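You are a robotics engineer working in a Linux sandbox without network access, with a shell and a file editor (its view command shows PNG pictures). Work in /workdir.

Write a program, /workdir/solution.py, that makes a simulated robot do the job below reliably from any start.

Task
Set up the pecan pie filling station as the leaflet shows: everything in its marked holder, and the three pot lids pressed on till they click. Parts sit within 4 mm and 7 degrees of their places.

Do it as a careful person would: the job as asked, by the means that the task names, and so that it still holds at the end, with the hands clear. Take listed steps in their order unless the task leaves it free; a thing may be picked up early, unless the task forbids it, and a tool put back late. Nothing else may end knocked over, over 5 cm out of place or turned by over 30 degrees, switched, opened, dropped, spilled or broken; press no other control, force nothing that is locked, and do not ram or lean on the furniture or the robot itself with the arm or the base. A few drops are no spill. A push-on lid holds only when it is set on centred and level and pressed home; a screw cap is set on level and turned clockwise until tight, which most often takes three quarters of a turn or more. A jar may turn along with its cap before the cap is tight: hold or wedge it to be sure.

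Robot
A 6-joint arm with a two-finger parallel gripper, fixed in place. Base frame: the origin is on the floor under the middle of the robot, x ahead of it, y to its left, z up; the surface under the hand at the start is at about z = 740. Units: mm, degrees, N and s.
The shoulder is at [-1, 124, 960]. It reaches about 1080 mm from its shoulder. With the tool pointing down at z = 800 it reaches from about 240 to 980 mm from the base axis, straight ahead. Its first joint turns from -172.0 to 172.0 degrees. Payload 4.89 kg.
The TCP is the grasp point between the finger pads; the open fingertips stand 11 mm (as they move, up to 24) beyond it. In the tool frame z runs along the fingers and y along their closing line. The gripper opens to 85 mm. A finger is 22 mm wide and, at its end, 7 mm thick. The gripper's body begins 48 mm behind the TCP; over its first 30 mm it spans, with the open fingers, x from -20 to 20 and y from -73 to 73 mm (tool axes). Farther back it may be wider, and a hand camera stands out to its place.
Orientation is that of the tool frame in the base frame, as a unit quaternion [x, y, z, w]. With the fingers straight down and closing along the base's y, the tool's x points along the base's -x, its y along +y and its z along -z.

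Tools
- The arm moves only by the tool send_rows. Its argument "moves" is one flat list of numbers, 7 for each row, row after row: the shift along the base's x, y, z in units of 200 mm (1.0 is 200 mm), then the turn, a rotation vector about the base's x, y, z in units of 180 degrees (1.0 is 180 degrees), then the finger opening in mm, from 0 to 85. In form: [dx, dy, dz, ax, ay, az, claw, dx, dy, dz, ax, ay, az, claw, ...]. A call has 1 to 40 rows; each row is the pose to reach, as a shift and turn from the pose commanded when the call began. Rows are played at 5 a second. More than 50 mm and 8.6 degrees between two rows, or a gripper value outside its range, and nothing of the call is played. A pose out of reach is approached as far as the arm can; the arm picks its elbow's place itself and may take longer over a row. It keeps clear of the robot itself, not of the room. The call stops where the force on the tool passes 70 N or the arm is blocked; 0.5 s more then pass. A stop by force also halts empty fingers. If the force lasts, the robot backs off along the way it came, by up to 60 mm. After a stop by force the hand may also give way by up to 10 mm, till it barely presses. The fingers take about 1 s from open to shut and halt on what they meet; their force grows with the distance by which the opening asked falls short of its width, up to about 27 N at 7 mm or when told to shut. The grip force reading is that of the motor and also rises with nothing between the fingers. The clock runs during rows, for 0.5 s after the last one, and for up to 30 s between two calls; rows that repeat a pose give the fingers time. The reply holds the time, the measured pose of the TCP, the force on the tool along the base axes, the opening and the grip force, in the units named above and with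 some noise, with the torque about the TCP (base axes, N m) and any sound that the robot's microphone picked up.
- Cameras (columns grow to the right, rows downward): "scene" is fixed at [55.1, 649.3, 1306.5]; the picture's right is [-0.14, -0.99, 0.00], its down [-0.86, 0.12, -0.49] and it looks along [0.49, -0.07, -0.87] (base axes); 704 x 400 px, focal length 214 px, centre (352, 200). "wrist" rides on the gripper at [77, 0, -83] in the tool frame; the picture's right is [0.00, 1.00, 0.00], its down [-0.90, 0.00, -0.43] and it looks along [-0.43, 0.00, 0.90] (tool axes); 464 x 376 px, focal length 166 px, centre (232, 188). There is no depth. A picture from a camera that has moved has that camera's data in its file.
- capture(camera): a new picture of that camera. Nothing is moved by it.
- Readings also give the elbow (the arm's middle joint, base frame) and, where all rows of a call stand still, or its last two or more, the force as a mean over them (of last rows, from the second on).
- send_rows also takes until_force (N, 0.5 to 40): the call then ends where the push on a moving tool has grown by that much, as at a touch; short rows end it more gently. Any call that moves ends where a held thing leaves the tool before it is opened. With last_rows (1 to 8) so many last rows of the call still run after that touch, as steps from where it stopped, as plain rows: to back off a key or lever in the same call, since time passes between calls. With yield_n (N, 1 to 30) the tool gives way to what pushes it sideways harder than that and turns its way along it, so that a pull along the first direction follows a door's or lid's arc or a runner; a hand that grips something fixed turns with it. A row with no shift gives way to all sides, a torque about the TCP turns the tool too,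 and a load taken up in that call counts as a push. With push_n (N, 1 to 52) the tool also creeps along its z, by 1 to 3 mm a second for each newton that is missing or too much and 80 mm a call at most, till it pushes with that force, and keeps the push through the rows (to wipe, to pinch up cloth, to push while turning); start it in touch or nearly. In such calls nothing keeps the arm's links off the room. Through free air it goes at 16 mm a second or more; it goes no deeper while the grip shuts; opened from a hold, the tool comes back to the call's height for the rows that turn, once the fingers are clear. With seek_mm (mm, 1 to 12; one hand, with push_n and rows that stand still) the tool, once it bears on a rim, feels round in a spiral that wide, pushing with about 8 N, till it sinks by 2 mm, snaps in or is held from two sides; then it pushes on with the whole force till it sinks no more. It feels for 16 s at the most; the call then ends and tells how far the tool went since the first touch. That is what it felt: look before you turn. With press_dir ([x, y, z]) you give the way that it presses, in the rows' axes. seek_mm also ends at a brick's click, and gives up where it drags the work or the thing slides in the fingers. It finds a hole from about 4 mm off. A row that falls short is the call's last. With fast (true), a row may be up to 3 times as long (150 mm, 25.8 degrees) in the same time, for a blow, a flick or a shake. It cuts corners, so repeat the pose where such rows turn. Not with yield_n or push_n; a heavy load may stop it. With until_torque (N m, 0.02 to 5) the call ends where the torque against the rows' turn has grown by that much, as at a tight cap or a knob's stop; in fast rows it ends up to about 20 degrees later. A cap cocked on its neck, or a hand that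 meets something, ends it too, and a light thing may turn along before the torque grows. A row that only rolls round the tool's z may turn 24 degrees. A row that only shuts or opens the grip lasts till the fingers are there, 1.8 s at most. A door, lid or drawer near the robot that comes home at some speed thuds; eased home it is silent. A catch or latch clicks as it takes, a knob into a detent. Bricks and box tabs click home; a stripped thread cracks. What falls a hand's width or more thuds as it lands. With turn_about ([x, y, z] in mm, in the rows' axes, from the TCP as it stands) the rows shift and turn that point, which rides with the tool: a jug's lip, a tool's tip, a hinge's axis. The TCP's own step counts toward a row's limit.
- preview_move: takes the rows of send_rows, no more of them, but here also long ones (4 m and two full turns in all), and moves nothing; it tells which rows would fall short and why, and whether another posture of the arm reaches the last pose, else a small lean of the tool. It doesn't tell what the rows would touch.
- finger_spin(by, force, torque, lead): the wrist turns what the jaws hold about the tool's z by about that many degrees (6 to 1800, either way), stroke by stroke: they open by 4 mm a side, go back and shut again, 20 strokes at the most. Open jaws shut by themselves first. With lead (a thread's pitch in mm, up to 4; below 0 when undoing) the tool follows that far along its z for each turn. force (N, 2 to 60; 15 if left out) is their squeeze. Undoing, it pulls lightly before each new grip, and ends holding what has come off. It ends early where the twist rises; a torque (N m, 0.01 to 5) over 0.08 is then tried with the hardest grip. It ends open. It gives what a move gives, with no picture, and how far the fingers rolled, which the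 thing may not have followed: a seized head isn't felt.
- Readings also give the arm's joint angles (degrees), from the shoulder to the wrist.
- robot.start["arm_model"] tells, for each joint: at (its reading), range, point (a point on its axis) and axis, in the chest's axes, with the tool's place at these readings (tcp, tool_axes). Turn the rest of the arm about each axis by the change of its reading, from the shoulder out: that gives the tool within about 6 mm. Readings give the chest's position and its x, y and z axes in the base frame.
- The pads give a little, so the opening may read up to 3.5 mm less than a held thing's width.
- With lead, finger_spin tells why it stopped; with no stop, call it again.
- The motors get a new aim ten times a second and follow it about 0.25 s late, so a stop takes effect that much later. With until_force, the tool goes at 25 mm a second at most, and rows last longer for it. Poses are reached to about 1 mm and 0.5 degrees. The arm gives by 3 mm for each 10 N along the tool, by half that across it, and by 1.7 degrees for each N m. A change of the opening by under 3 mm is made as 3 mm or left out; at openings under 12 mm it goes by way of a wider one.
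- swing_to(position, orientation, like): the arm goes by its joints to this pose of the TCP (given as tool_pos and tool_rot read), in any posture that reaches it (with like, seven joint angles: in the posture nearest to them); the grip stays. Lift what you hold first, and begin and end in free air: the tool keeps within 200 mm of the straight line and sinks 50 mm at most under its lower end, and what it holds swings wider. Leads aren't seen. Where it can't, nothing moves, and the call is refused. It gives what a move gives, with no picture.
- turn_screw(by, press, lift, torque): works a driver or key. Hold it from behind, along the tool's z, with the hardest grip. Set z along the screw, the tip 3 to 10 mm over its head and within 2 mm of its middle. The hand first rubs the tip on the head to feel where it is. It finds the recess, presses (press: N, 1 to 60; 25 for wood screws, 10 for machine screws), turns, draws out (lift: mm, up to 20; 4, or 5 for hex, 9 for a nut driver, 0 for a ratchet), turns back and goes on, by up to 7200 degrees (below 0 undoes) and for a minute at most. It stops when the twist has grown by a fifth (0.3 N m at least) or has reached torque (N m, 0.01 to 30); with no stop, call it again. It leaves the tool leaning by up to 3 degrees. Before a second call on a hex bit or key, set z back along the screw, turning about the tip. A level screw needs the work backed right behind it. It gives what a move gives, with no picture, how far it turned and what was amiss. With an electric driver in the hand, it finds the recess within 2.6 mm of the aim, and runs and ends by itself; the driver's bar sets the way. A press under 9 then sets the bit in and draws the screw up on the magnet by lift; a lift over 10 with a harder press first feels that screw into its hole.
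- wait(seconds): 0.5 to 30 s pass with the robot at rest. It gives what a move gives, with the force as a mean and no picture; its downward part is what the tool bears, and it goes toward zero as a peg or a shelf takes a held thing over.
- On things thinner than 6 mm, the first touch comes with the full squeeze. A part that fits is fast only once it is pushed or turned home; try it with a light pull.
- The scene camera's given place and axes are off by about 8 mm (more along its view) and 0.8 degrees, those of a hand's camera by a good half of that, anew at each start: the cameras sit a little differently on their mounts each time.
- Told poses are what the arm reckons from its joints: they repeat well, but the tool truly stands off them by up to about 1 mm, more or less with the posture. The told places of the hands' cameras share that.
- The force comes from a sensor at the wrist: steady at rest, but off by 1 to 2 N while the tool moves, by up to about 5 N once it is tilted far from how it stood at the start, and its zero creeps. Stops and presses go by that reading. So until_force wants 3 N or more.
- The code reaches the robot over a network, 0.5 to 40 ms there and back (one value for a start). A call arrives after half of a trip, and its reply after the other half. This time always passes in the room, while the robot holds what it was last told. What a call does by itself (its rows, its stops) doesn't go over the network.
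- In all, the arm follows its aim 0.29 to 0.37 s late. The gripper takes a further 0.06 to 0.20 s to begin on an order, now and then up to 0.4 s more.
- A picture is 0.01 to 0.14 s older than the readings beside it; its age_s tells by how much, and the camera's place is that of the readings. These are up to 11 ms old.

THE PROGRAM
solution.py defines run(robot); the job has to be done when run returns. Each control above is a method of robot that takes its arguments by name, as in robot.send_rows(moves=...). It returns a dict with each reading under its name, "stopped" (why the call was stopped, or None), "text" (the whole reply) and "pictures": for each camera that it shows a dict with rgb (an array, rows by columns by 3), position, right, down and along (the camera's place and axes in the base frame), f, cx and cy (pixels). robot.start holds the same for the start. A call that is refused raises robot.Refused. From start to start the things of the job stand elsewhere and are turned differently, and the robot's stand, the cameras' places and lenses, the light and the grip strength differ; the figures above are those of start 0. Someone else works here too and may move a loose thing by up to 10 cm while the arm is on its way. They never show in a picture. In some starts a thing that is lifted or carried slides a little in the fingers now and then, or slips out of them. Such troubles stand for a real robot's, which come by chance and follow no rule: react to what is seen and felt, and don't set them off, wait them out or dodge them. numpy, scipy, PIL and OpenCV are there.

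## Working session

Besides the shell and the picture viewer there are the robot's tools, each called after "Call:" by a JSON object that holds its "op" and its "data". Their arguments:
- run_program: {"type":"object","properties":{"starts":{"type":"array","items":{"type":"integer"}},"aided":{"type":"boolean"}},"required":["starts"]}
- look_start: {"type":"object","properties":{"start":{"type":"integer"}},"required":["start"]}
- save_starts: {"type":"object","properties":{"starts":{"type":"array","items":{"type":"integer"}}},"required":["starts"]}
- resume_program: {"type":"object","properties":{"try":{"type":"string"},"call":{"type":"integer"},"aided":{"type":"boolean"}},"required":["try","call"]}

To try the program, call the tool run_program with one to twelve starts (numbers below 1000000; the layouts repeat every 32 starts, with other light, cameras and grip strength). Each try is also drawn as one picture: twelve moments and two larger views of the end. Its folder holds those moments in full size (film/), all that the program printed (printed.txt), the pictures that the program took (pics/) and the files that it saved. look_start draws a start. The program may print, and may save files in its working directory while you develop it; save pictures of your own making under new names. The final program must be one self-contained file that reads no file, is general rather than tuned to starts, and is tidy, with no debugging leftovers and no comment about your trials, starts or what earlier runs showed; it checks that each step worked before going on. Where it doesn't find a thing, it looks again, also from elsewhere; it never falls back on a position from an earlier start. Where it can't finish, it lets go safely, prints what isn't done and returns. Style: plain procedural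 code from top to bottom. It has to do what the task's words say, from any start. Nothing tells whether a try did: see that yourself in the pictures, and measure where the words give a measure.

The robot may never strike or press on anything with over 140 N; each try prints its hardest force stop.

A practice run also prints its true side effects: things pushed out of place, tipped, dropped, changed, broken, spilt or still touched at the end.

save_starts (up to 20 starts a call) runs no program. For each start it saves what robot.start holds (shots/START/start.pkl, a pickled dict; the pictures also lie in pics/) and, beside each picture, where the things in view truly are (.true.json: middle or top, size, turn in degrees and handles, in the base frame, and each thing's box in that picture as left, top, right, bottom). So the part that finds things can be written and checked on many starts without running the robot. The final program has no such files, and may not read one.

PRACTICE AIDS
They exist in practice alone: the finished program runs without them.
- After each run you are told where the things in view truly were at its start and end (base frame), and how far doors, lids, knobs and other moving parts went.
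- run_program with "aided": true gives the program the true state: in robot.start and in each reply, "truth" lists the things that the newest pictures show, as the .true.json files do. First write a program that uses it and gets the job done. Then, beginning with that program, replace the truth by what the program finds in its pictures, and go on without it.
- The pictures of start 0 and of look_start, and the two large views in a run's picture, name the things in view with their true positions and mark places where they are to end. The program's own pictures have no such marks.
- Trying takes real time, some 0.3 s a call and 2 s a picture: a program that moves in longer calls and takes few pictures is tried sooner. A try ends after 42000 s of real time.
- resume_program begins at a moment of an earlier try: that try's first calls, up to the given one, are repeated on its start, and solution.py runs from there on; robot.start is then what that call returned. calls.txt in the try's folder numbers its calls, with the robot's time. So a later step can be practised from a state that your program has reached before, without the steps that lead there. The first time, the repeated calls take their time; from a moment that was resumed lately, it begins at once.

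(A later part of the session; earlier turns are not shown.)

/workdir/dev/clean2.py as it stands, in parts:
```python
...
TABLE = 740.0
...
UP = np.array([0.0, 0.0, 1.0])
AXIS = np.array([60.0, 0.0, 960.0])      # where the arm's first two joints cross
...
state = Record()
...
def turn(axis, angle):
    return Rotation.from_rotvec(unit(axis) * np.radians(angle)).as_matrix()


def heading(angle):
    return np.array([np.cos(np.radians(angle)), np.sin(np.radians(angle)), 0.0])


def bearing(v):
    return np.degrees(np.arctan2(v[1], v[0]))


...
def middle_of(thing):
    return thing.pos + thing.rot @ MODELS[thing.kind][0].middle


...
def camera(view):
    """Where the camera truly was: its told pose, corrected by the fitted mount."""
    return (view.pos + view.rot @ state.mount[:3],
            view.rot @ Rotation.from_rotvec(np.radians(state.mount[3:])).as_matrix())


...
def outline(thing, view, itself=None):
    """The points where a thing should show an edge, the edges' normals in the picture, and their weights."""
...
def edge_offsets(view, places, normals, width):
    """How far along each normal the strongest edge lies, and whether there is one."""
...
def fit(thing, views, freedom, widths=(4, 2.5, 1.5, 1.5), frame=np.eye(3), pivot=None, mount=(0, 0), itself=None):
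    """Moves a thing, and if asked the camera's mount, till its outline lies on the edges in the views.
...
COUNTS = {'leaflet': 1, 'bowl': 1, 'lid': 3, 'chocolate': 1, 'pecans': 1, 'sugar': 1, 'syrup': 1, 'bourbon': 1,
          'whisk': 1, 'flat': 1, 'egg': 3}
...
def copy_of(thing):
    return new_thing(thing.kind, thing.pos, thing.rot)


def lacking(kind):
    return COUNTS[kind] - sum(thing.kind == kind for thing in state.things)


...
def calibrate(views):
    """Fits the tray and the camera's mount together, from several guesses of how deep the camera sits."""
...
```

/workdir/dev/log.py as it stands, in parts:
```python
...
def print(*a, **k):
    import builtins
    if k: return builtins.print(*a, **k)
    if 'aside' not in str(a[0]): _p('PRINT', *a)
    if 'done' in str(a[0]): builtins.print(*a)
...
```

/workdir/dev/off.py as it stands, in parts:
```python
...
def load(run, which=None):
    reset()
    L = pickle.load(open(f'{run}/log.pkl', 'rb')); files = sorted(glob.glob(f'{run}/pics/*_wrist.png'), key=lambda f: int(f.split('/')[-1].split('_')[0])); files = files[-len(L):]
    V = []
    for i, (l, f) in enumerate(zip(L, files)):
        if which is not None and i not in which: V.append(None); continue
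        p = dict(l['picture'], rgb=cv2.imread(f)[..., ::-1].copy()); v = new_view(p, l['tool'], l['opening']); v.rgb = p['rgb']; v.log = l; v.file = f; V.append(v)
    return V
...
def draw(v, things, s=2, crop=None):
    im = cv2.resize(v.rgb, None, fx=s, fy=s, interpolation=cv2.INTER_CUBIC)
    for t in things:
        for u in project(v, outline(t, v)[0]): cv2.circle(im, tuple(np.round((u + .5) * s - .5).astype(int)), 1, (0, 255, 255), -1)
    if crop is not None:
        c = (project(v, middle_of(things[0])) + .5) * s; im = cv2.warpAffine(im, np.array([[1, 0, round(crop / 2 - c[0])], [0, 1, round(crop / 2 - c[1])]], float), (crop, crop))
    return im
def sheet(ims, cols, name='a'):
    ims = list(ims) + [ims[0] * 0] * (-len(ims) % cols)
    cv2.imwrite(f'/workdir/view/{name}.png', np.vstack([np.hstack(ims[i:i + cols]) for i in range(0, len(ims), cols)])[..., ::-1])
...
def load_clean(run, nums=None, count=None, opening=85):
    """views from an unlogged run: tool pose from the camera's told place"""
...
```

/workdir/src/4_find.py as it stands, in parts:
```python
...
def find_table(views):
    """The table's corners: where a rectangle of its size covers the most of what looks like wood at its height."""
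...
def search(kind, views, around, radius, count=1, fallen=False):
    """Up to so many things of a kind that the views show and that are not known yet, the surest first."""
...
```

```bash
cd /workdir; cat src/6_run.py; cat dev/off.py; cat dev/x7.py; cat dev/mk.sh; cat dev/log.py
```

```text
# ---------------------------------------------------------------- the job

STEPS = [('bowl', 'bowl'), ('egg', 'egg 3'), ('egg', 'egg 2'), ('egg', 'egg 1'), ('syrup', 'syrup'),
         ('bourbon', 'bourbon'), ('sugar', 'sugar'), ('pecans', 'pecans'), ('chocolate', 'chocolate'),
         ('lid', 'sugar lid'), ('lid', 'pecans lid'), ('lid', 'chocolate lid'), ('whisk', 'whisk')]
PATIENCE = 5000    # seconds after which the job is given up


def offset_of(thing):
    return middle_of(thing) - seat_of(thing.place).pos - UP * MODELS[thing.kind][0].middle[2]


def sits_well(thing, slack):
    """Measures a thing in its place from several sides. With little slack, an egg also has to be likely to stay so.

    An egg whose foot stands beside the line of its lean may roll round its cup and then lean more."""
    if not look_closely(thing):
        state.lost = thing
        return False
    off, tilt = offset_of(thing), tilt_of(thing)
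    print(f'{thing.place}: {np.hypot(*off[:2]):.1f} mm aside, {off[2]:.1f} mm high, {tilt:.1f} degrees')
    beside = abs((thing.pos - seat_of(thing.place).pos) @ heading(bearing(thing.rot[:, 2]) + 90))
    upright = tilt + 2 * (1 - slack) * beside < 5 + 1.2 * slack if thing.kind == 'egg' else tilt < 4
    return upright and np.linalg.norm(off) < 3.6


def choose(kind, place):
    """The thing for a place: the one that is there already, or else the one that lies freest."""
    for searched in (False, True):
        things = [thing for thing in state.things if thing.kind == kind and thing.place in (place, None)]
        there = [thing for thing in things if np.linalg.norm(thing.pos - seat_of(place).pos) < 40]
        if things:
            return max(there or things, key=lambda thing: distance(skin(thing), others(thing), 40).min())
        if not searched:
            search_table()
    raise Trouble('it was not found')


def resting_tilt(thing):
    return max(SEARCH[thing.kind][2]) if thing.kind in ('egg', 'whisk') or tilt_of(thing) > 45 else 0


def plan_by_way_of_table(thing, place):
    """A free spot from which a thing can be taken to its place, and how to get it there."""
    for seat in islice(spare_seats(thing, resting_tilt(thing)), 12):
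        state.things = others(thing)
        onward = plan(new_thing(thing.kind, seat.pos, seat.rot), seat_of(place), GRIPS[thing.kind])
        state.things.append(thing)
        way = onward and plan(thing, seat, FREEING[thing.kind] if resting_tilt(thing) else GRIPS[thing.kind])
        if way:
            return seat, way
    raise Trouble('there is no way to grip it')


def try_step(kind, place):
    """One attempt to put a thing in its place. Returns whether it sits there as it should."""
    thing, seat = choose(kind, place), seat_of(place)
    slack = np.clip((state.attempt - 5) / 12, 0, 1)
    if thing.place and not thing.measured and kind != 'lid':
        return sits_well(thing, slack)
    if not thing.place and (kind in ('egg', 'whisk') or tilt_of(thing) > 3) and not look_closely(thing):
        state.lost = thing
        return False
    lean = offset_of(thing) if thing.place and kind == 'egg' else None
    leans_in_cup = lean is not None and np.linalg.norm(lean) < 4 and tilt_of(thing) < 20
    way = plan(thing, seat, GRIPS[kind])
    if way is None:
        leans_in_cup = False
        seat, way = plan_by_way_of_table(thing, place)
    if not grasp(thing, way):
        state.lost = thing
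        return False
    state.clicks = 0
    if leans_in_cup:
        stand_up(lean)
    else:
        shift(UP * 25, 9)
        set_down(seat)
    let_go()
    thing.place = seat.place
    return bool(thing.place) and (press_lid(thing) if kind == 'lid' else sits_well(thing, slack))


def put_aside():
    """Sets the held thing on a free spot of the table; an egg may be left to roll over there."""
    thing = state.held
    for tilt in (98, 60, 25) if thing.kind == 'egg' else (0, resting_tilt(thing)) if thing.kind != 'whisk' else (86,):
        for seat in islice(spare_seats(thing, tilt), 9):
            if best_setting(thing, seat, held_grip(), state.aim[1])[0] > -99:
                set_down(seat)
                let_go()
                state.lost = state.lost or thing
                return
    raise Trouble('there is no free spot for what the hand holds')


def recover():
    """After a mishap: sets down what is still held, and looks for what was lost."""
    if state.held:
        put_aside()
    thing, state.lost = state.lost, None
    if thing and thing is state.tray:
        take_stock()
    elif thing:
        find_again(thing)


def persist(name, attempts, action, *arguments):
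    """Repeats an action till it works or the attempts or the patience are used up. Returns whether it worked."""
    state.shunned = []
    for state.attempt in range(attempts):
        if state.reply['time'] > PATIENCE:
            break
        try:
            recover()
            if action(*arguments):
                return True
        except (Trouble, state.robot.Refused) as trouble:
            print(f'{name}: {trouble}')
    return False


def inspect(done, slack):
    """Looks at the station again and strikes off what has moved since it was set down, as an egg may."""
    views = look_round_tray([(-60, -20, 50, 55), (60, -20, -50, 55)], 300, TABLE + 260)
    for kind, place in STEPS:
        thing = placed(place)
        if place in done and kind != 'lid':
            if not (thing and (kind != 'egg' and in_place(thing, views) or sits_well(thing, slack))):
                done.remove(place)
    return True


def work_through(steps, done, slack):
    """Does these steps in their order, looks the result over and mends what is amiss."""
    for _ in range(3):
        for kind, place in steps:
            if place not in done and (kind != 'lid' or place.split()[0] in done):
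                if persist(place, 20 if kind == 'egg' else 8, try_step, kind, place):
                    done.add(place)
        persist('looking it over', 2, inspect, done, slack)
        if len(done) == len(steps):
            return


def finish():
    """Lowers what is still held till it rests, lets go of it and parks the hand high above the tray."""
    if state.held:
        creep(UP * (TABLE - 5 - skin(state.held)[:, 2].min()), 5)
        let_go()
    if state.tray:
        front, yaw = round_tray(0, -90)
        travel(lifted((front, pointing_down(yaw)), TABLE + 360))


def run(robot):
    state.robot, state.hands, state.things, state.tray, state.held, state.lost = robot, {}, [], None, None, None
    state.mount, state.wood = np.zeros(6), np.array([5.1, 0.2, -0.33])
    state.opening, state.clicks, state.misses = 85, 0, 0
    note(robot.start)
    state.aim = state.tool
    done = set()
    if persist('looking round', 3, take_stock):
        work_through(STEPS[:4], done, 0.6)
        work_through(STEPS, done, 1)
    try:
        finish()
    except (Trouble, robot.Refused) as trouble:
        print(f'taking the hand away: {trouble}')
    undone = [place for _, place in STEPS if place not in done]
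    print('not done: ' + ', '.join(undone) if undone else 'done')
"""offline helpers"""
import glob, pickle, sys, os, json, time
os.environ['OMP_NUM_THREADS'] = '1'
exec(''.join(open(f).read() for f in sorted(glob.glob('/workdir/src/*.py'))))
np.set_printoptions(suppress=True, linewidth=200, precision=2)
NAMES = dict(tray='tray', leaflet='leaflet', flat='egg flat', bowl='bowl', egg='brown egg', syrup='syrup', bourbon='bourbon', sugar='sugar', pecans='pecan pot', chocolate='chocolate', lid='lid', whisk='whisk')
def reset():
    state.clicks = 0; state.misses = 0; state.attempt = 0; state.lost = None; state.shunned = []; state.robot = Record(preview_move=lambda moves: dict(text=''))
    state.hands, state.things, state.held, state.opening, state.mount, state.wood = {}, [], None, 85, np.zeros(6), np.array([5.1, .2, -.33])
def load(run, which=None):
    reset()
    L = pickle.load(open(f'{run}/log.pkl', 'rb')); files = sorted(glob.glob(f'{run}/pics/*_wrist.png'), key=lambda f: int(f.split('/')[-1].split('_')[0])); files = files[-len(L):]
    V = []
    for i, (l, f) in enumerate(zip(L, files)):
        if which is not None and i not in which: V.append(None); continue
        p = dict(l['picture'], rgb=cv2.imread(f)[..., ::-1].copy()); v = new_view(p, l['tool'], l['opening']); v.rgb = p['rgb']; v.log = l; v.file = f; V.append(v)
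    return V
def truth0(run):
    s = int(run.rstrip('/').split('start')[1]) % 32
    T = json.load(open(f'/workdir/shots/{s}/pics/000_scene.true.json'))['things'] + json.load(open(f'/workdir/shots/{s}/pics/000_wrist.true.json'))['things']
    for l in pickle.load(open(f'{run}/log.pkl', 'rb'))[:7]: T += l['truth'] or []
    out = []
    for t in T:
        if not any(t['name'] == o['name'] and np.linalg.norm(np.subtract(t['centre'], o['centre'])) < 25 for o in out): out.append(t)
    return out
def restore(v):
    state.things = [new_thing(k, p, r) for k, p, r, *_ in v.log['things']]; state.mount = v.log['mount']; state.tool = v.tool; state.held = None
    for t, l in zip(state.things, v.log['things']):
        t.place = l[3]
        if l[4]: state.held = t
def draw(v, things, s=2, crop=None):
    im = cv2.resize(v.rgb, None, fx=s, fy=s, interpolation=cv2.INTER_CUBIC)
    for t in things:
        for u in project(v, outline(t, v)[0]): cv2.circle(im, tuple(np.round((u + .5) * s - .5).astype(int)), 1, (0, 255, 255), -1)
    if crop is not None:
        c = (project(v, middle_of(things[0])) + .5) * s; im = cv2.warpAffine(im, np.array([[1, 0, round(crop / 2 - c[0])], [0, 1, round(crop / 2 - c[1])]], float), (crop, crop))
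    return im
def sheet(ims, cols, name='a'):
    ims = list(ims) + [ims[0] * 0] * (-len(ims) % cols)
    cv2.imwrite(f'/workdir/view/{name}.png', np.vstack([np.hstack(ims[i:i + cols]) for i in range(0, len(ims), cols)])[..., ::-1])
def load_old(run):
    reset(); V = []
    for tag, r in pickle.load(open(run + '/log.pkl', 'rb')):
        p = r['pictures'].get('wrist')
        if p is None: continue
        v = new_view(p, (np.array(r['tool_pos']), Rotation.from_quat(r['tool_rot']).as_matrix()), r['opening']); v.rgb = p['rgb']; v.tag = tag; v.truth = r['truth']; V.append(v)
    state.mount = np.load('/workdir/dev/tray2.npy')[:6]
    return V
def nearest(V, t, n):
    s = [(np.linalg.norm(camera(v)[0] - middle_of(t)), i) for i, v in enumerate(V) if (np.abs(project(v, middle_of(t)) - [232, 130]) < [190, 100]).all()]
    return [V[i] for _, i in sorted(s)[:n]]
def resume(run, i):
    V = load(run, [i]); v = V[i]; restore(v); state.tray = state.things[0]; state.table = v.log['table']; state.aim = v.tool; state.opening = v.opening; state.reply = dict(opening=v.opening)
    if state.held: t = state.held; state.width = v.opening; state.in_hand = (t.pos - v.tool[0]) @ v.tool[1], v.tool[1].T @ t.rot
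    return v
def show(pose):
    a = posture(*pose); return f"{pose[0].round()} tilt {between(pose[1][:,2],-UP):.0f} toward {wrap(bearing(pose[1][:,2])-outward(pose[0])):.0f} yaw {wrap(yaw_of(pose[1])-outward(pose[0])):.0f} roll {a and round(a.roll)}"
def load_clean(run, nums=None, count=None, opening=85):
    """views from an unlogged run: tool pose from the camera's told place"""
    reset(); V = []
    files = sorted(glob.glob(f'{run}/pics/*_wrist.png'), key=lambda f: int(f.split('/')[-1].split('_')[0]))[1:]
    if count: files = files[:count]
    if nums is not None: files = [files[i] for i in nums]
    C = np.column_stack([[0, 1, 0], [-np.cos(np.radians(25.5)), 0, -np.sin(np.radians(25.5))], [-np.sin(np.radians(25.5)), 0, np.cos(np.radians(25.5))]])
    for f in files:
        p = json.load(open(f[:-4] + '.json')); p['rgb'] = cv2.imread(f)[..., ::-1].copy()
        R = np.column_stack([p[n] for n in ('right', 'down', 'along')]) @ C.T
        R = Rotation.from_matrix(R).as_matrix()
        v = new_view(p, (np.array(p['position']) - R @ CAMERA, R), opening); v.rgb = p['rgb']; v.file = f; V.append(v)
    return V
exec(open('/workdir/dev/off.py').read())
for run in sys.argv[1:]:
    V = load_clean('/workdir/runs/' + run, count=11); state.tool = V[-1].tool
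    t0 = time.time(); state.table = find_table(V[:1]); print(time.time() - t0, state.table.round().tolist(), find_table(V[:7]).round().tolist())
    tray = search('tray', V[:1], np.r_[AXIS[:2], TABLE] + 600 * heading(25), 650)[0]; print(tray.pos, bearing(tray.rot[:, 0]), tray.merit)
    for m in ([0] * 6, [0, 0, 8, 0, 0, 0], [0, 0, -8, 0, 0, 0]):
      for widths in ((6, 4, 3, 2, 1.5, 1.5), (10, 8, 6, 4, 3, 2, 1.5, 1.5)):
        state.mount = np.array(m, float); state.tray = copy_of(tray); state.things = [state.tray]; t0 = time.time()
        r = fit(state.tray, V[:7], [5, 5, 0.2, 0, 0, 2], widths, mount=(6, 1)); print(run, m[2], len(widths), np.round(r, 2), state.mount, state.tray.pos, round(bearing(state.tray.rot[:, 0]), 2), round(time.time() - t0, 1))
#!/bin/bash
cd /workdir; cat src/*.py "$@" > solution.py; (cd /tmp && python3 -c "import runpy; runpy.run_path('/workdir/solution.py')") && wc -l solution.py

# ---- development only
import pickle as _pk, sys as _sys, time as _time
_LOG = []; _T = open('trace.txt', 'w')
np.set_printoptions(suppress=True, precision=1, linewidth=220)
def _p(*a): print(f"{state.reply['time']:6.1f} c{state.calls}", *a, file=_T, flush=True)
state.calls = 0
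def print(*a, **k):
    import builtins
    if k: return builtins.print(*a, **k)
    if 'aside' not in str(a[0]): _p('PRINT', *a)
    if 'done' in str(a[0]): builtins.print(*a)
_NAMES = dict(tray='tray', leaflet='leaflet', flat='egg flat', bowl='bowl', egg='brown egg', syrup='syrup', bourbon='bourbon', sugar='sugar', pecans='pecan pot', chocolate='chocolate', lid='lid', whisk='whisk')
def _true(t):
    c = [x for x in getattr(state, 'truth', None) or [] if _NAMES[t.kind] in x['name']]
    if not c: return ''
    m = t.pos + 113.5 * t.rot[:, 2] if t.kind == 'whisk' else middle_of(t)
    x = min(c, key=lambda x: np.linalg.norm(m - x['centre'])); return f"[true-me {x['centre'] - m} tilt {x['tilt']}]"
def take_view():
    q = state.robot.capture(camera='wrist'); p = q['pictures']['wrist']; state.calls += 1
    _LOG.append(dict(picture={k: v for k, v in p.items() if k != 'rgb'}, tool=state.tool, opening=state.reply['opening'], truth=q.get('truth'),
        tag=_sys._getframe(1).f_code.co_name + '<' + _sys._getframe(2).f_code.co_name, time=state.reply['time'], mount=np.array(state.mount), table=getattr(state, 'table', None), call=state.calls,
        things=[(t.kind, t.pos.copy(), t.rot.copy(), t.place, t is state.held) for t in state.things]))
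    _pk.dump(_LOG, open('log.pkl', 'wb')); state.truth = q.get('truth')
    return new_view(p, state.tool, state.reply['opening'])
def _wrap(name, fmt):
    f = globals()[name]
    def g(*a, **k):
        t0 = _time.process_time(); r = f(*a, **k); m = fmt(r, *a, **k)
        if m is not None: _p(f'v{len(_LOG)-1}', name, m, f'({_time.process_time()-t0:.0f}s)' if _time.process_time() - t0 > 3 else '')
        return r
    globals()[name] = g
_note = note
def note(reply):
    _note(reply); state.calls += reply is not state.robot.start
    h = [l for l in reply['text'].split('\n') if l.startswith('heard')]
    if h or (reply['stopped'] and 'as was asked' not in reply['stopped']): _p('!!', reply['stopped'], h, state.tool[0], reply['wrist_force'], reply['opening'])
_fit = fit
def fit(thing, *a, **k):
    r = _fit(thing, *a, **k); state.last_fit = np.round(r, 2).tolist(); return r
_wrap('search', lambda r, kind, *a, **k: f"{kind} {[(round(t.merit, 2).item(), middle_of(t).round().tolist(), round(tilt_of(t))) for t in r]}" if len(_LOG) > 7 or len(r) < COUNTS.get(kind, 1) or min(t.merit for t in r) < .25 else None)
_wrap('calibrate', lambda r, v: f'{state.mount} {state.last_fit} z {state.tray.pos[2]:.1f}')
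_wrap('look_closely', lambda r, t, *a: f'{t.kind} {state.last_fit} {middle_of(t)} tilt {tilt_of(t):.1f} az {bearing(t.rot[:, 2]):.0f} {_true(t)}')
_wrap('still_there', lambda r, t, v: f'{t.kind} {r} {state.last_fit} {_true(t)}')
_wrap('grasp', lambda r, t, w: f"{t.kind} {r} score {w.score:.0f} beta {between(w.grip.rot[:, 2], -UP) * np.sign(-w.grip.rot[2, 0]):.0f} tilt {between(w.pose[1][:, 2], -UP):.0f} open {w.opening:.0f} width {state.reply['opening']} grip {state.reply['grip_force']}")
_lih = look_in_hand
def look_in_hand(view):
    a = state.in_hand; r = _lih(view); b = state.in_hand
    _p(f'v{len(_LOG)-1} in hand {r:.2f} foot {b[0] - a[0]} turn {Rotation.from_matrix(b[1] @ a[1].T).as_rotvec(degrees=True)} width {state.reply["opening"]} tilt {tilt_of(state.held):.1f} {_true(state.held)}'); return r
_wrap('seen_seat', lambda r, s, v: f'{r - s.pos} {state.last_fit}')
_wrap('creep', lambda r, by, f: f"{r} foot z {state.held.pos[2]:.1f} xy {state.held.pos[:2]} F {state.reply['wrist_force']}" if state.held else f"touched F {state.reply['wrist_force']}" if r else None)
_wrap('stand_up', lambda r, s: f'side {s} middle {middle_of(state.held)} tilt {tilt_of(state.held):.1f} F {state.reply["wrist_force"]}')
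_wrap('press_lid', lambda r, l: f'{r}')
_wrap('sits_well', lambda r, t, m: f'{t.place} {r} ' + (f'off {(middle_of(t) - seat_of(t.place).pos - UP * MODELS[t.kind][0].middle[2])} foot {np.hypot(*(t.pos - seat_of(t.place).pos)[:2]):.2f}' if t.place else ''))
_wrap('find_again', lambda r, t: f'{t.kind}')
_wrap('try_step', lambda r, k, p: f'{p} {r} -----------------')
PATIENCE = 2500
```

```bash
cd /workdir; cat > dev/x8.py <<'E'
exec(open('/workdir/dev/off.py').read())
for run in sys.argv[1:]:
    V = load_clean('/workdir/runs/' + run, count=11); state.tool = V[-1].tool
    state.table = find_table(V[:1])
    tray = search('tray', V[:1], np.r_[AXIS[:2], TABLE] + 600 * heading(25), 650)[0]; print(tray.pos, bearing(tray.rot[:, 0]), tray.merit)
    for deeper, coarse in product((0, 8, -8), ((), (10, 8))):
        state.mount = np.array([0,0,deeper,0,0,0], float); state.tray = copy_of(tray); state.things = [state.tray]
        r = fit(state.tray, V[:7], [5, 5, 0.2, 0, 0, 2], coarse + (6, 4, 3, 2, 1.5, 1.5), mount=(6, 1)); print(run, deeper, coarse, np.round(r, 2), state.mount, state.tray.pos, round(bearing(state.tray.rot[:, 0]), 2))
    state.mount = np.zeros(6); state.tray = copy_of(tray); state.things = [state.tray]
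    calibrate(V[:7]); print(state.mount, state.tray.pos)
    state.table = find_table(V[:7])
    for kind in filter(lacking, COUNTS):
        state.things += search(kind, V[:7], state.tray.pos, 800, lacking(kind))
    for i in range(3):
        calibrate(V); print(state.mount, state.tray.pos, fit(copy_of(state.tray), V, [.01,.01,.01,0,0,0], (1.5,), itself=state.tray))
        if i == 0: sheet([draw(v, [state.tray], 1.3) for v in V], 3)
    print([(t.kind, middle_of(t).round().tolist()) for t in state.things])
E
python3 dev/x8.py 040_start5009; ls shots | head -80 | tr '\n' ' '; python3 - <<'E'
import json
for t in json.load(open('/workdir/shots/17/pics/000_scene.true.json'))['things']: print(t['name'], t['centre'], t.get('turn'))
E
```

```text
[482.52 410.52 751.6 ] -42.76959158407353 0.23400710930882393
040_start5009 0 () [   0.76 3137.66    0.4 ] [ 3.53  1.24  9.67 -0.39  0.27 -0.14] [487.66 416.25 751.73] -42.47
040_start5009 0 (10, 8) [   0.76 3137.66    0.4 ] [ 3.53  1.24  9.67 -0.39  0.27 -0.14] [487.66 416.26 751.73] -42.47
040_start5009 8 () [   0.76 3137.66    0.4 ] [ 3.53  1.26  9.7  -0.38  0.27 -0.14] [487.67 416.25 751.73] -42.47
040_start5009 8 (10, 8) [   0.76 3137.66    0.4 ] [ 3.53  1.26  9.7  -0.38  0.27 -0.14] [487.67 416.25 751.73] -42.47
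040_start5009 -8 () [   0.71 3151.68    0.42] [ 5.56  2.34  8.46 -0.27  0.05 -0.25] [487.17 416.59 751.69] -42.44
040_start5009 -8 (10, 8) [   0.76 3137.66    0.4 ] [ 3.53  1.23  9.66 -0.39  0.27 -0.14] [487.66 416.25 751.74] -42.47
[ 3.53  1.24  9.67 -0.39  0.27 -0.14] [487.66 416.25 751.73]
[ 4.21  1.64  8.45 -0.47  0.13 -0.16] [488.75 416.5  751.58] (np.float64(0.7458557826305988), np.float64(6996.818669594604), np.float64(0.3916117694440458))
[ 4.21  1.57  8.54 -0.47  0.13 -0.16] [488.75 416.49 751.47] (np.float64(0.7454247725609502), np.float64(6996.803377826878), np.float64(0.3913225699625019))
[ 4.21  1.51  8.61 -0.47  0.13 -0.16] [488.74 416.49 751.38] (np.float64(0.7451653838624118), np.float64(6996.794227751877), np.float64(0.391236719097185))
[('tray', [489.0, 416.0, 745.0]), ('leaflet', [706.0, 601.0, 862.0]), ('bowl', [245.0, 752.0, 778.0]), ('lid', [518.0, 123.0, 747.0]), ('lid', [773.0, 189.0, 747.0]), ('lid', [898.0, 313.0, 747.0]), ('chocolate', [892.0, 5.0, 782.0]), ('pecans', [671.0, 213.0, 782.0]), ('sugar', [617.0, 81.0, 782.0]), ('syrup', [681.0, -12.0, 808.0]), ('bourbon', [769.0, 338.0, 796.0]), ('whisk', [341.0, 302.0, 756.0]), ('flat', [158.0, 586.0, 742.0]), ('egg', [-25.0, 647.0, 759.0]), ('egg', [140.0, 473.0, 762.0]), ('egg', [252.0, 381.0, 763.0])]
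0 1 10 11 12 13 14 15 16 17 18 19 2 20 2000 2001 2002 2003 2004 2005 2006 2007 2008 2009 2010 2011 2012 2013 2014 2015 2016 2017 2018 2019 2020 2021 2022 2023 2024 2025 2026 2027 2028 2029 2030 2031 2032 2033 2034 2035 2036 2037 2038 2039 2040 2041 2042 2043 2044 2045 2046 2047 2048 2049 2050 2051 2052 2053 2054 2055 2056 2057 2058 2059 2060 2061 2062 2063 2064 2065 filling station tray [490.0, 417.0, 763.0] None
small mixing bowl [247.0, 754.0, 778.0] None
brown egg [-24.0, 648.0, 760.0] None
brown egg [253.0, 381.0, 759.0] None
brown egg [141.0, 473.0, 760.0] None
sugar pot [618.0, 80.0, 782.0] None
pecan pot [673.0, 213.0, 782.0] None
chocolate chip pot [895.0, 4.0, 782.0] None
corn syrup bottle [684.0, -13.0, 807.0] None
bourbon bottle [773.0, 337.0, 796.0] None
short whisk [378.0, 257.0, 759.0] None
pot lid [520.0, 122.0, 747.0] None
pot lid [901.0, 312.0, 747.0] None
pot lid [775.0, 188.0, 747.0] None
egg flat [160.0, 587.0, 749.0] None
```

View /workdir/view/a.png

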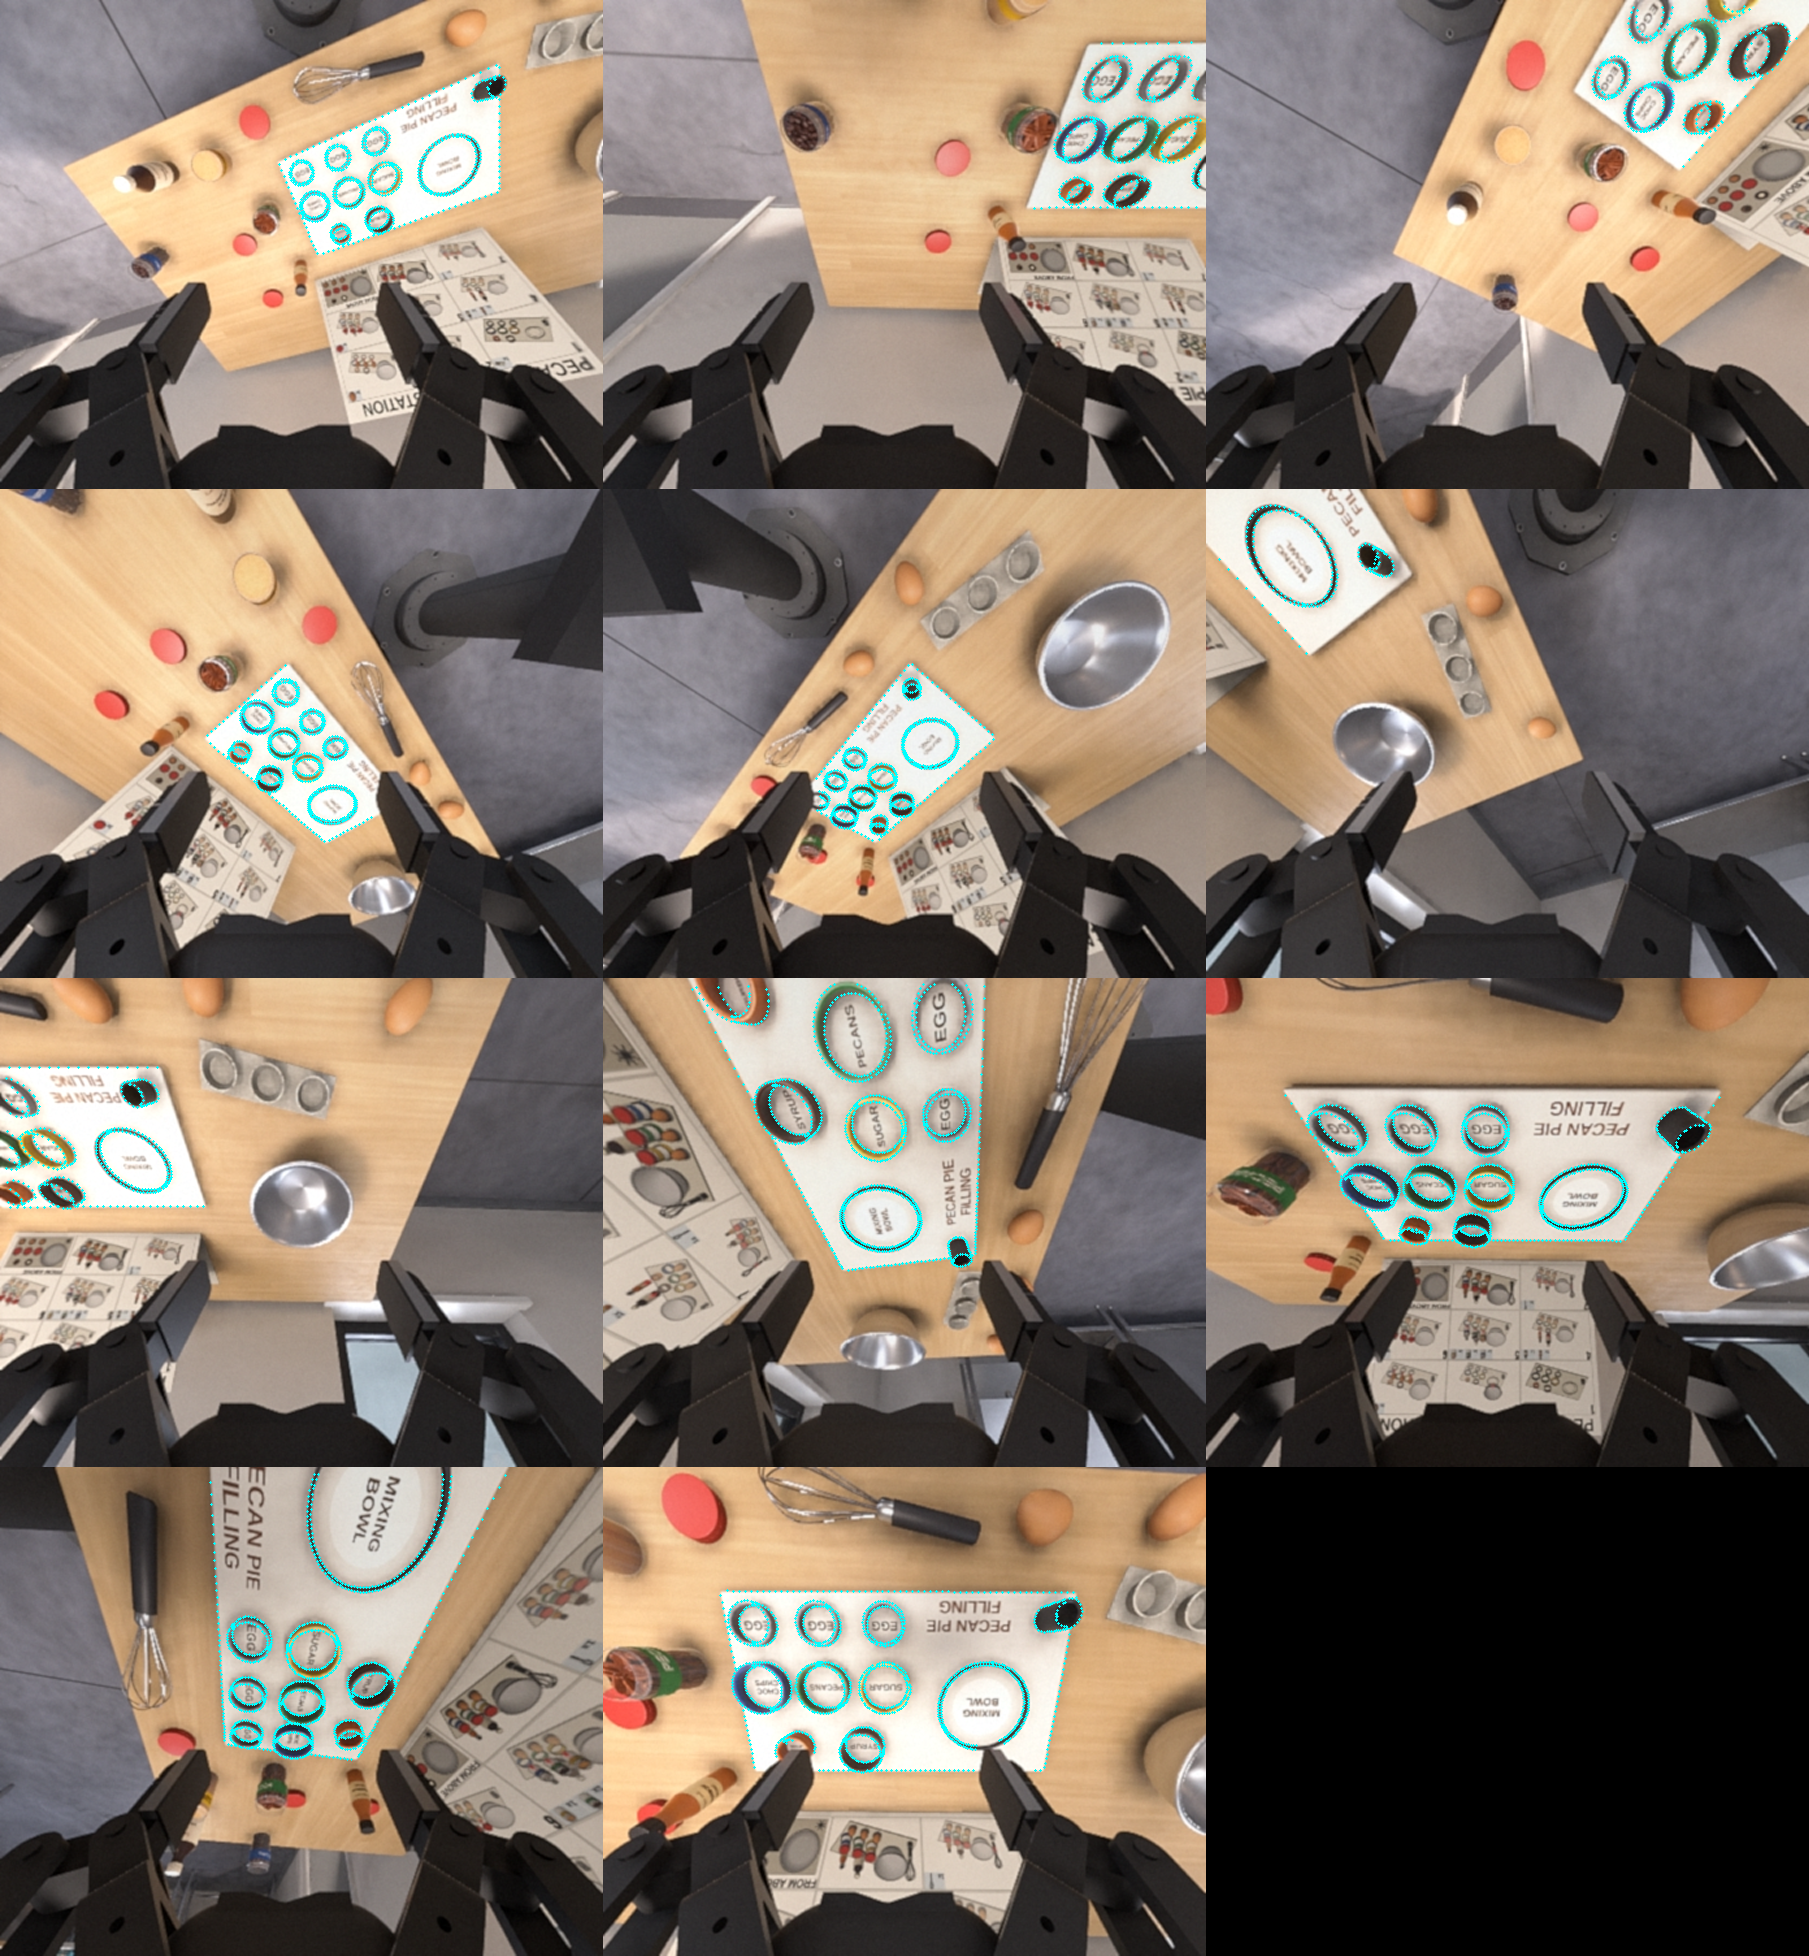

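```bash
cd /workdir; cat runs/040_start5009/pics/003_wrist.json | head -40; cat > dev/x9.py <<'E'
exec(open('/workdir/dev/off.py').read())
for run in sys.argv[1:]:
    V = load_clean('/workdir/runs/' + run, count=11); state.tool = V[-1].tool
    state.table = find_table(V[:1])
    tray = search('tray', V[:1], np.r_[AXIS[:2], TABLE] + 600 * heading(25), 650)[0]
    state.tray = tray; state.things = [tray]
    calibrate(V[:7]); calibrate(V)
    r = fit(copy_of(tray), V, [.01,.01,.01,0,0,0], (1.5,), itself=tray)
    print(run, 'f', V[0].f, V[0].centre, 'age', [json.load(open(v.file[:-4]+'.json')).get('age_s') for v in V][:5], state.mount, np.round(r, 2), tray.pos)
    f0 = V[0].f; m0 = state.mount.copy(); out = []
    for k in (0.97, 0.98, .99, 1, 1.01, 1.02, 1.03):
        for v in V: v.f = f0 * k
        state.mount = m0.copy(); t = copy_of(tray)
        r = fit(t, V, [5, 5, 0.2, 0, 0, 2], (4, 3, 2, 1.5, 1.5), mount=(6, 1), itself=tray); out.append(f'{k}: {r[0]:.2f} {r[2]:.3f}')
    print('   ', ' | '.join(out))
E
(python3 dev/x9.py 040_start5009 040_start5008 040_start5006 > /tmp/a.txt &  python3 dev/x9.py 040_start5005 040_start5003 040_start4994 > /tmp/b.txt; wait); cat /tmp/a.txt /tmp/b.txt
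```

```text
040_start5009 f 166.3 [231.5 187.5] age [0.026, 0.035, 0.049, 0.053, 0.044] [ 4.21  1.64  8.45 -0.47  0.13 -0.16] [   0.75 6996.82    0.39] [488.75 416.5  751.58]
    0.97: 0.63 0.435 | 0.98: 0.66 0.422 | 0.99: 0.70 0.407 | 1: 0.75 0.391 | 1.01: 0.77 0.381 | 1.02: 0.76 0.387 | 1.03: 0.72 0.406
040_start5008 f 166.3 [231.5 187.5] age [0.044, 0.04, 0.029, 0.033, 0.036] [ 0.32 -1.25 -1.47  0.44 -0.12 -0.  ] [   0.85 6731.66    0.3 ] [364.17 483.07 751.41]
    0.97: 0.72 0.396 | 0.98: 0.78 0.370 | 0.99: 0.84 0.334 | 1: 0.85 0.305 | 1.01: 0.83 0.318 | 1.02: 0.80 0.352 | 1.03: 0.76 0.387
040_start5006 f 166.3 [231.5 187.5] age [0.045, 0.044, 0.041, 0.03, 0.039] [-5.67 -2.4   0.61 -0.8   0.25 -0.  ] [   0.85 6729.6     0.32] [477.93 459.16 751.38]
    0.97: 0.72 0.403 | 0.98: 0.77 0.376 | 0.99: 0.83 0.344 | 1: 0.85 0.317 | 1.01: 0.84 0.329 | 1.02: 0.81 0.355 | 1.03: 0.76 0.387
040_start5005 f 166.3 [231.5 187.5] age [0.027, 0.031, 0.044, 0.036, 0.018] [ 0.19  1.32 -1.12 -0.24 -0.12 -0.12] [   0.82 6675.95    0.32] [528.17 464.85 751.57]
    0.97: 0.70 0.402 | 0.98: 0.75 0.379 | 0.99: 0.80 0.348 | 1: 0.82 0.324 | 1.01: 0.82 0.335 | 1.02: 0.78 0.363 | 1.03: 0.74 0.391
040_start5003 f 166.3 [231.5 187.5] age [0.036, 0.031, 0.05, 0.038, 0.036] [-0.01 -1.18  6.7   0.06 -0.22  0.03] [   0.87 6753.      0.29] [557.56 537.77 751.6 ]
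    0.97: 0.73 0.387 | 0.98: 0.80 0.356 | 0.99: 0.85 0.318 | 1: 0.87 0.287 | 1.01: 0.86 0.305 | 1.02: 0.82 0.340 | 1.03: 0.77 0.374
040_start4994 f 166.3 [231.5 187.5] age [0.08, 0.076, 0.079, 0.08, 0.092] [ 1.02  2.3   3.6  -0.37  0.12  0.38] [   0.88 6899.38    0.27] [377.41 419.5  751.32]
    0.97: 0.77 0.366 | 0.98: 0.83 0.333 | 0.99: 0.88 0.294 | 1: 0.88 0.269 | 1.01: 0.86 0.287 | 1.02: 0.83 0.330 | 1.03: 0.77 0.371cat: runs/040_start5009/pics/003_wrist.json: No such file or directory
```

```bash
cd /workdir; cat > dev/x10.py <<'E'
exec(open('/workdir/dev/off.py').read())
from scipy.optimize import least_squares
LENS = np.zeros(4)
def project(view, points):
    eye, rot = camera(view)
    seen = (points - eye) @ rot
    u = seen[..., :2] / np.maximum(seen[..., 2:], 0.01)
    r2 = np.minimum((u * u).sum(-1, keepdims=True), 4)
    return u * (1 + LENS[0] / 100 + LENS[1] / 100 * r2) * view.f + view.centre + LENS[2:]
def lensfit(V, tray, free):
    global LENS
    for width in (3, 2, 1.5, 1.5):
        D = []
        for v in V:
            p, n, w = outline(tray, v)
            if len(p) < 6: continue
            u = project(v, p); o, f = edge_offsets(v, u, n, width)
            D.append((v, p[f] - tray.pos, n[f], (u + o[:, None] * n)[f], w[f]))
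        m0, l0 = state.mount.copy(), LENS.copy()
        def res(x):
            global LENS
            state.mount = m0 + x[:6]; LENS = l0 + x[6:10] * free
            R = turn(UP, x[13])
            return np.hstack([np.sqrt(w) * ((project(v, p @ R.T + tray.pos + x[10:13]) - u) * n).sum(1) for v, p, n, u, w in D] + [[(tray.pos[2] + x[12] - 751.5) * 3], x * 0.01])
        s = least_squares(res, np.zeros(14), loss='cauchy', f_scale=width / 4); r = res(s.x)
        tray.pos = tray.pos + s.x[10:13]; tray.rot = turn(UP, s.x[13]) @ tray.rot
    return np.minimum(np.abs(r), .7).mean()
for run in sys.argv[1:]:
    LENS = np.zeros(4)
    V = load_clean('/workdir/runs/' + run, count=11); state.tool = V[-1].tool
    state.table = find_table(V[:1])
    tray = search('tray', V[:1], np.r_[AXIS[:2], TABLE] + 600 * heading(25), 650)[0]
    state.tray = tray; state.things = [tray]
    calibrate(V[:7]); calibrate(V)
    for free in ([0, 0, 0, 0], [1, 0, 0, 0], [1, 1, 0, 0], [1, 1, 1, 1]):
        e = lensfit(V, tray, np.array(free)); print(run, f'{e:.3f}', LENS, state.mount, tray.pos, flush=True)
E
(python3 dev/x10.py 040_start5009 040_start5008 040_start5006 > /tmp/a.txt &  python3 dev/x10.py 040_start5005 040_start5003 040_start4994 > /tmp/b.txt; wait); cat /tmp/a.txt /tmp/b.txt; cat runs/040_start5009/pics/$(ls runs/040_start5009/pics | grep wrist.json | sed -n 3p)
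```

```text
040_start5009 0.375 [0. 0. 0. 0.] [ 4.2   1.33  8.74 -0.48  0.14 -0.16] [488.75 416.49 751.22]
040_start5009 0.364 [1.09 0.   0.   0.  ] [ 3.87  1.49  6.16 -0.44  0.18 -0.13] [488.87 416.44 750.88]
040_start5009 0.362 [0.98 0.18 0.   0.  ] [ 3.88  1.96  6.09 -0.36  0.18 -0.13] [488.86 416.46 750.95]
040_start5009 0.355 [ 1.28 -0.11 -0.19  1.5 ] [ 3.63  2.19  5.03 -0.8   0.17 -0.13] [488.81 416.44 750.86]
040_start5008 0.291 [0. 0. 0. 0.] [ 0.31 -1.51 -1.11  0.44 -0.12 -0.  ] [364.16 483.06 750.99]
040_start5008 0.291 [0.11 0.   0.   0.  ] [ 0.31 -1.48 -1.43  0.44 -0.12 -0.  ] [364.18 483.07 750.97]
040_start5008 0.290 [0.11 0.   0.   0.  ] [ 0.31 -1.47 -1.42  0.44 -0.12 -0.  ] [364.18 483.07 750.97]
040_start5008 0.290 [ 0.17 -0.04 -0.08  0.3 ] [ 0.2  -1.39 -1.64  0.36 -0.13 -0.  ] [364.17 483.06 750.92]
040_start5006 0.303 [0. 0. 0. 0.] [-5.66 -2.7   1.06 -0.8   0.25 -0.  ] [477.91 459.15 750.87]
040_start5006 0.303 [0.17 0.   0.   0.  ] [-5.69 -2.68  0.58 -0.8   0.26  0.  ] [477.94 459.15 750.85]
040_start5006 0.302 [0.12 0.1  0.   0.  ] [-5.71 -2.47  0.55 -0.76  0.26  0.  ] [477.95 459.16 750.82]
040_start5006 0.300 [ 0.27 -0.01  0.06  0.6 ] [-5.67 -2.36 -0.02 -0.94  0.27  0.01] [477.93 459.15 750.78]
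040_start5005 0.310 [0. 0. 0. 0.] [ 0.19  1.26 -1.03 -0.24 -0.11 -0.12] [528.17 464.84 751.48]
040_start5005 0.310 [0.17 0.   0.   0.  ] [ 0.17  1.28 -1.54 -0.24 -0.11 -0.12] [528.2  464.83 751.48]
040_start5005 0.310 [0.16 0.01 0.   0.  ] [ 0.17  1.3  -1.53 -0.24 -0.11 -0.12] [528.21 464.84 751.47]
040_start5005 0.307 [ 0.31 -0.09 -0.18  0.53] [-0.02  1.41 -2.04 -0.39 -0.13 -0.12] [528.2  464.83 751.46]
040_start5003 0.273 [0. 0. 0. 0.] [-0.   -1.2   6.74  0.06 -0.22  0.03] [557.55 537.77 751.57]
040_start5003 0.273 [0.12 0.   0.   0.  ] [-0.02 -1.2   6.42  0.06 -0.22  0.03] [557.57 537.77 751.55]
040_start5003 0.273 [ 0.12 -0.    0.    0.  ] [-0.02 -1.2   6.42  0.06 -0.22  0.03] [557.57 537.77 751.55]
040_start5003 0.273 [ 0.07  0.02 -0.03 -0.15] [-0.05 -1.23  6.57  0.1  -0.22  0.03] [557.58 537.77 751.57]
040_start4994 0.256 [0. 0. 0. 0.] [ 1.01  1.97  3.98 -0.39  0.12  0.38] [377.4  419.48 750.85]
040_start4994 0.256 [-0.01  0.    0.    0.  ] [ 1.01  1.97  4.   -0.39  0.12  0.38] [377.4  419.49 750.86]
040_start4994 0.256 [-0.   -0.01  0.    0.  ] [ 1.01  1.95  4.01 -0.39  0.12  0.38] [377.4  419.48 750.86]
040_start4994 0.255 [ 0.05 -0.06  0.01  0.35] [ 1.01  2.03  3.78 -0.49  0.12  0.38] [377.39 419.47 750.81]
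{"position": [757.5, 45.8, 1129.8], "right": [-0.7314, 0.6819, 0.0024], "down": [0.543, 0.5802, 0.6071], "along": [0.4126, 0.4453, -0.7946], "f": 166.3, "cx": 232.0, "cy": 188.0, "age_s": 0.035}
```

```bash
cd /workdir; cat > dev/x11.py <<'E'
exec(open('/workdir/dev/off.py').read())
for run in sys.argv[1:]:
    V = load_clean('/workdir/runs/' + run, count=11); state.tool = V[-1].tool
    state.table = find_table(V[:1])
    tray = search('tray', V[:1], np.r_[AXIS[:2], TABLE] + 600 * heading(25), 650)[0]
    state.tray = tray; state.things = [tray]
    calibrate(V[:7]); calibrate(V)
    print(run, state.mount)
    for v in V:
        t = copy_of(tray); r0 = fit(copy_of(tray), [v], [.01,.01,.01,0,0,0], (1.5,), itself=tray)
        r = fit(t, [v], [3, 3, 3, 0, 0, 0], (3, 2, 1.5, 1.5), itself=tray)
        t2 = copy_of(tray); r2 = fit(t2, [v], [3, 3, 3, 1, 1, 1], (3, 2, 1.5, 1.5), itself=tray)
        print('  ', np.round(r0, 2), np.round(r, 2), t.pos - tray.pos, np.round(r2, 2), t2.pos - tray.pos, Rotation.from_matrix(t2.rot @ tray.rot.T).as_rotvec(degrees=True))
E
(python3 dev/x11.py 040_start5009 > /tmp/a.txt &  python3 dev/x11.py 040_start5008 > /tmp/b.txt; wait); cat /tmp/a.txt /tmp/b.txt
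```

```text
040_start5009 [ 4.21  1.64  8.45 -0.47  0.13 -0.16]
   [  0.83 682.8    0.35] [  0.88 681.84   0.31] [-0.78 -0.31  0.35] [  0.89 681.82   0.3 ] [-0.82 -0.21  0.12] [ 0.25 -0.22 -0.05]
   [  0.53 387.27   0.5 ] [  0.73 382.64   0.45] [-0.51  1.59  0.35] [  0.71 383.18   0.42] [-0.98  2.24  0.47] [ 0.54  0.15 -0.04]
   [  0.6  347.53   0.5 ] [  0.76 342.97   0.41] [-1.03  1.16 -1.33] [  0.75 344.11   0.4 ] [-1.13  1.96 -1.72] [0.62 0.09 0.  ]
   [  0.71 630.17   0.45] [  0.83 633.83   0.37] [-0.91 -0.34  2.58] [  0.87 632.85   0.35] [-0.97  1.    0.07] [ 0.91 -0.01  0.02]
   [  0.72 609.31   0.44] [  0.76 611.93   0.4 ] [-0.29 -1.03  1.1 ] [  0.78 610.44   0.41] [ 0.03 -1.04  0.53] [ 0.11 -0.36  0.01]
   [  0.81 154.78   0.4 ] [  0.87 153.78   0.25] [ 1.02 -0.69 -0.49] [  0.92 153.9    0.25] [ 1.28 -0.63 -0.3 ] [-0.18 -0.24  0.03]
   [  0.61 331.44   0.48] [  0.83 327.89   0.35] [ 0.34 -0.74  1.77] [  0.83 327.63   0.31] [ 1.   -1.06  1.37] [-0.24 -0.29 -0.07]
   [  0.83 896.37   0.34] [  0.85 895.48   0.34] [-0.04 -0.09 -0.39] [  0.9  893.79   0.29] [ 0.07 -0.07 -0.75] [0.32 0.35 0.07]
   [  0.76 967.66   0.38] [  0.79 963.94   0.35] [ 0.44  0.28 -0.84] [  0.8  963.96   0.35] [ 0.51  0.21 -0.85] [0.06 0.06 0.01]
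   [  0.76 940.82   0.36] [  0.77 940.77   0.36] [ 0.15 -0.05 -0.58] [  0.77 940.75   0.34] [ 0.21  0.05 -0.53] [-0.32  0.11 -0.02]
   [   0.8  1048.67    0.34] [   0.82 1047.69    0.31] [ 0.32  0.2  -0.06] [   0.83 1047.71    0.31] [ 0.33  0.18 -0.06] [ 0.03 -0.02  0.05]
040_start5008 [ 0.32 -1.25 -1.47  0.44 -0.12 -0.  ]
   [  0.88 596.29   0.3 ] [  0.88 596.31   0.29] [ 0.03 -0.35  0.56] [  0.89 596.43   0.29] [-0.16 -0.05 -0.05] [ 0.25 -0.07  0.07]
   [  0.84 377.63   0.34] [  0.85 378.44   0.35] [ 0.12 -0.16  0.02] [  0.84 375.78   0.34] [-0.17  0.34 -0.07] [ 0.29  0.04 -0.  ]
   [  0.83 373.86   0.34] [  0.86 372.9    0.33] [-0.31 -0.02 -0.44] [  0.85 375.05   0.32] [-0.28  0.59 -1.04] [ 0.35 -0.15 -0.01]
   [  0.89 648.47   0.33] [  0.89 650.38   0.31] [ 0.16 -0.86  1.29] [  0.91 648.84   0.31] [ 0.08 -0.32  0.28] [ 0.39 -0.29  0.06]
   [  0.81 565.65   0.33] [  0.82 565.57   0.32] [-0.75  0.11  0.79] [  0.82 565.65   0.33] [-0.71  0.07  0.6 ] [ 0.11 -0.11  0.  ]
   [  0.96 158.04   0.21] [  0.95 158.03   0.2 ] [ 0.17 -0.12  0.  ] [  0.96 157.14   0.19] [ 0.48 -0.22  0.05] [-0.22 -0.16 -0.02]
   [  0.84 355.04   0.27] [  0.86 355.07   0.27] [-0.21 -0.15 -0.2 ] [  0.86 355.11   0.27] [-0.16 -0.2  -0.26] [ 0.   -0.03 -0.01]
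   [  0.89 921.71   0.27] [  0.89 921.71   0.26] [ 0.01 -0.1   0.04] [  0.9  921.75   0.26] [ 0.08 -0.1   0.04] [0.04 0.16 0.03]
   [  0.77 770.47   0.34] [  0.77 770.51   0.34] [ 0.02  0.15 -0.07] [  0.79 770.86   0.35] [ 0.07  0.09 -0.11] [ 0.13  0.   -0.01]
   [  0.81 940.38   0.3 ] [  0.81 939.41   0.3 ] [ 0.02 -0.07 -0.1 ] [  0.82 939.22   0.3 ] [ 0.03 -0.08 -0.03] [ 0.02  0.17 -0.  ]
   [   0.86 1024.12    0.29] [   0.87 1024.09    0.27] [0.12 0.3  0.04] [   0.87 1023.22    0.27] [0.15 0.25 0.05] [0.05 0.03 0.01]
```

```bash
cd /workdir; cat > dev/peek.py <<'E'
def run(robot):
    seen = {}
    for cam in ('wrist', 'scene'):
        r = robot.capture(camera=cam)
        for t in r.get('truth') or []:
            seen[t['name'], tuple(round(c) for c in t['centre'])] = t
    print('; '.join(f"{n} {list(c)} tilt {t.get('tilt')}" for (n, c), t in seen.items()))
E
cp dev/peek.py solution.py
```

```text
(no output)
```

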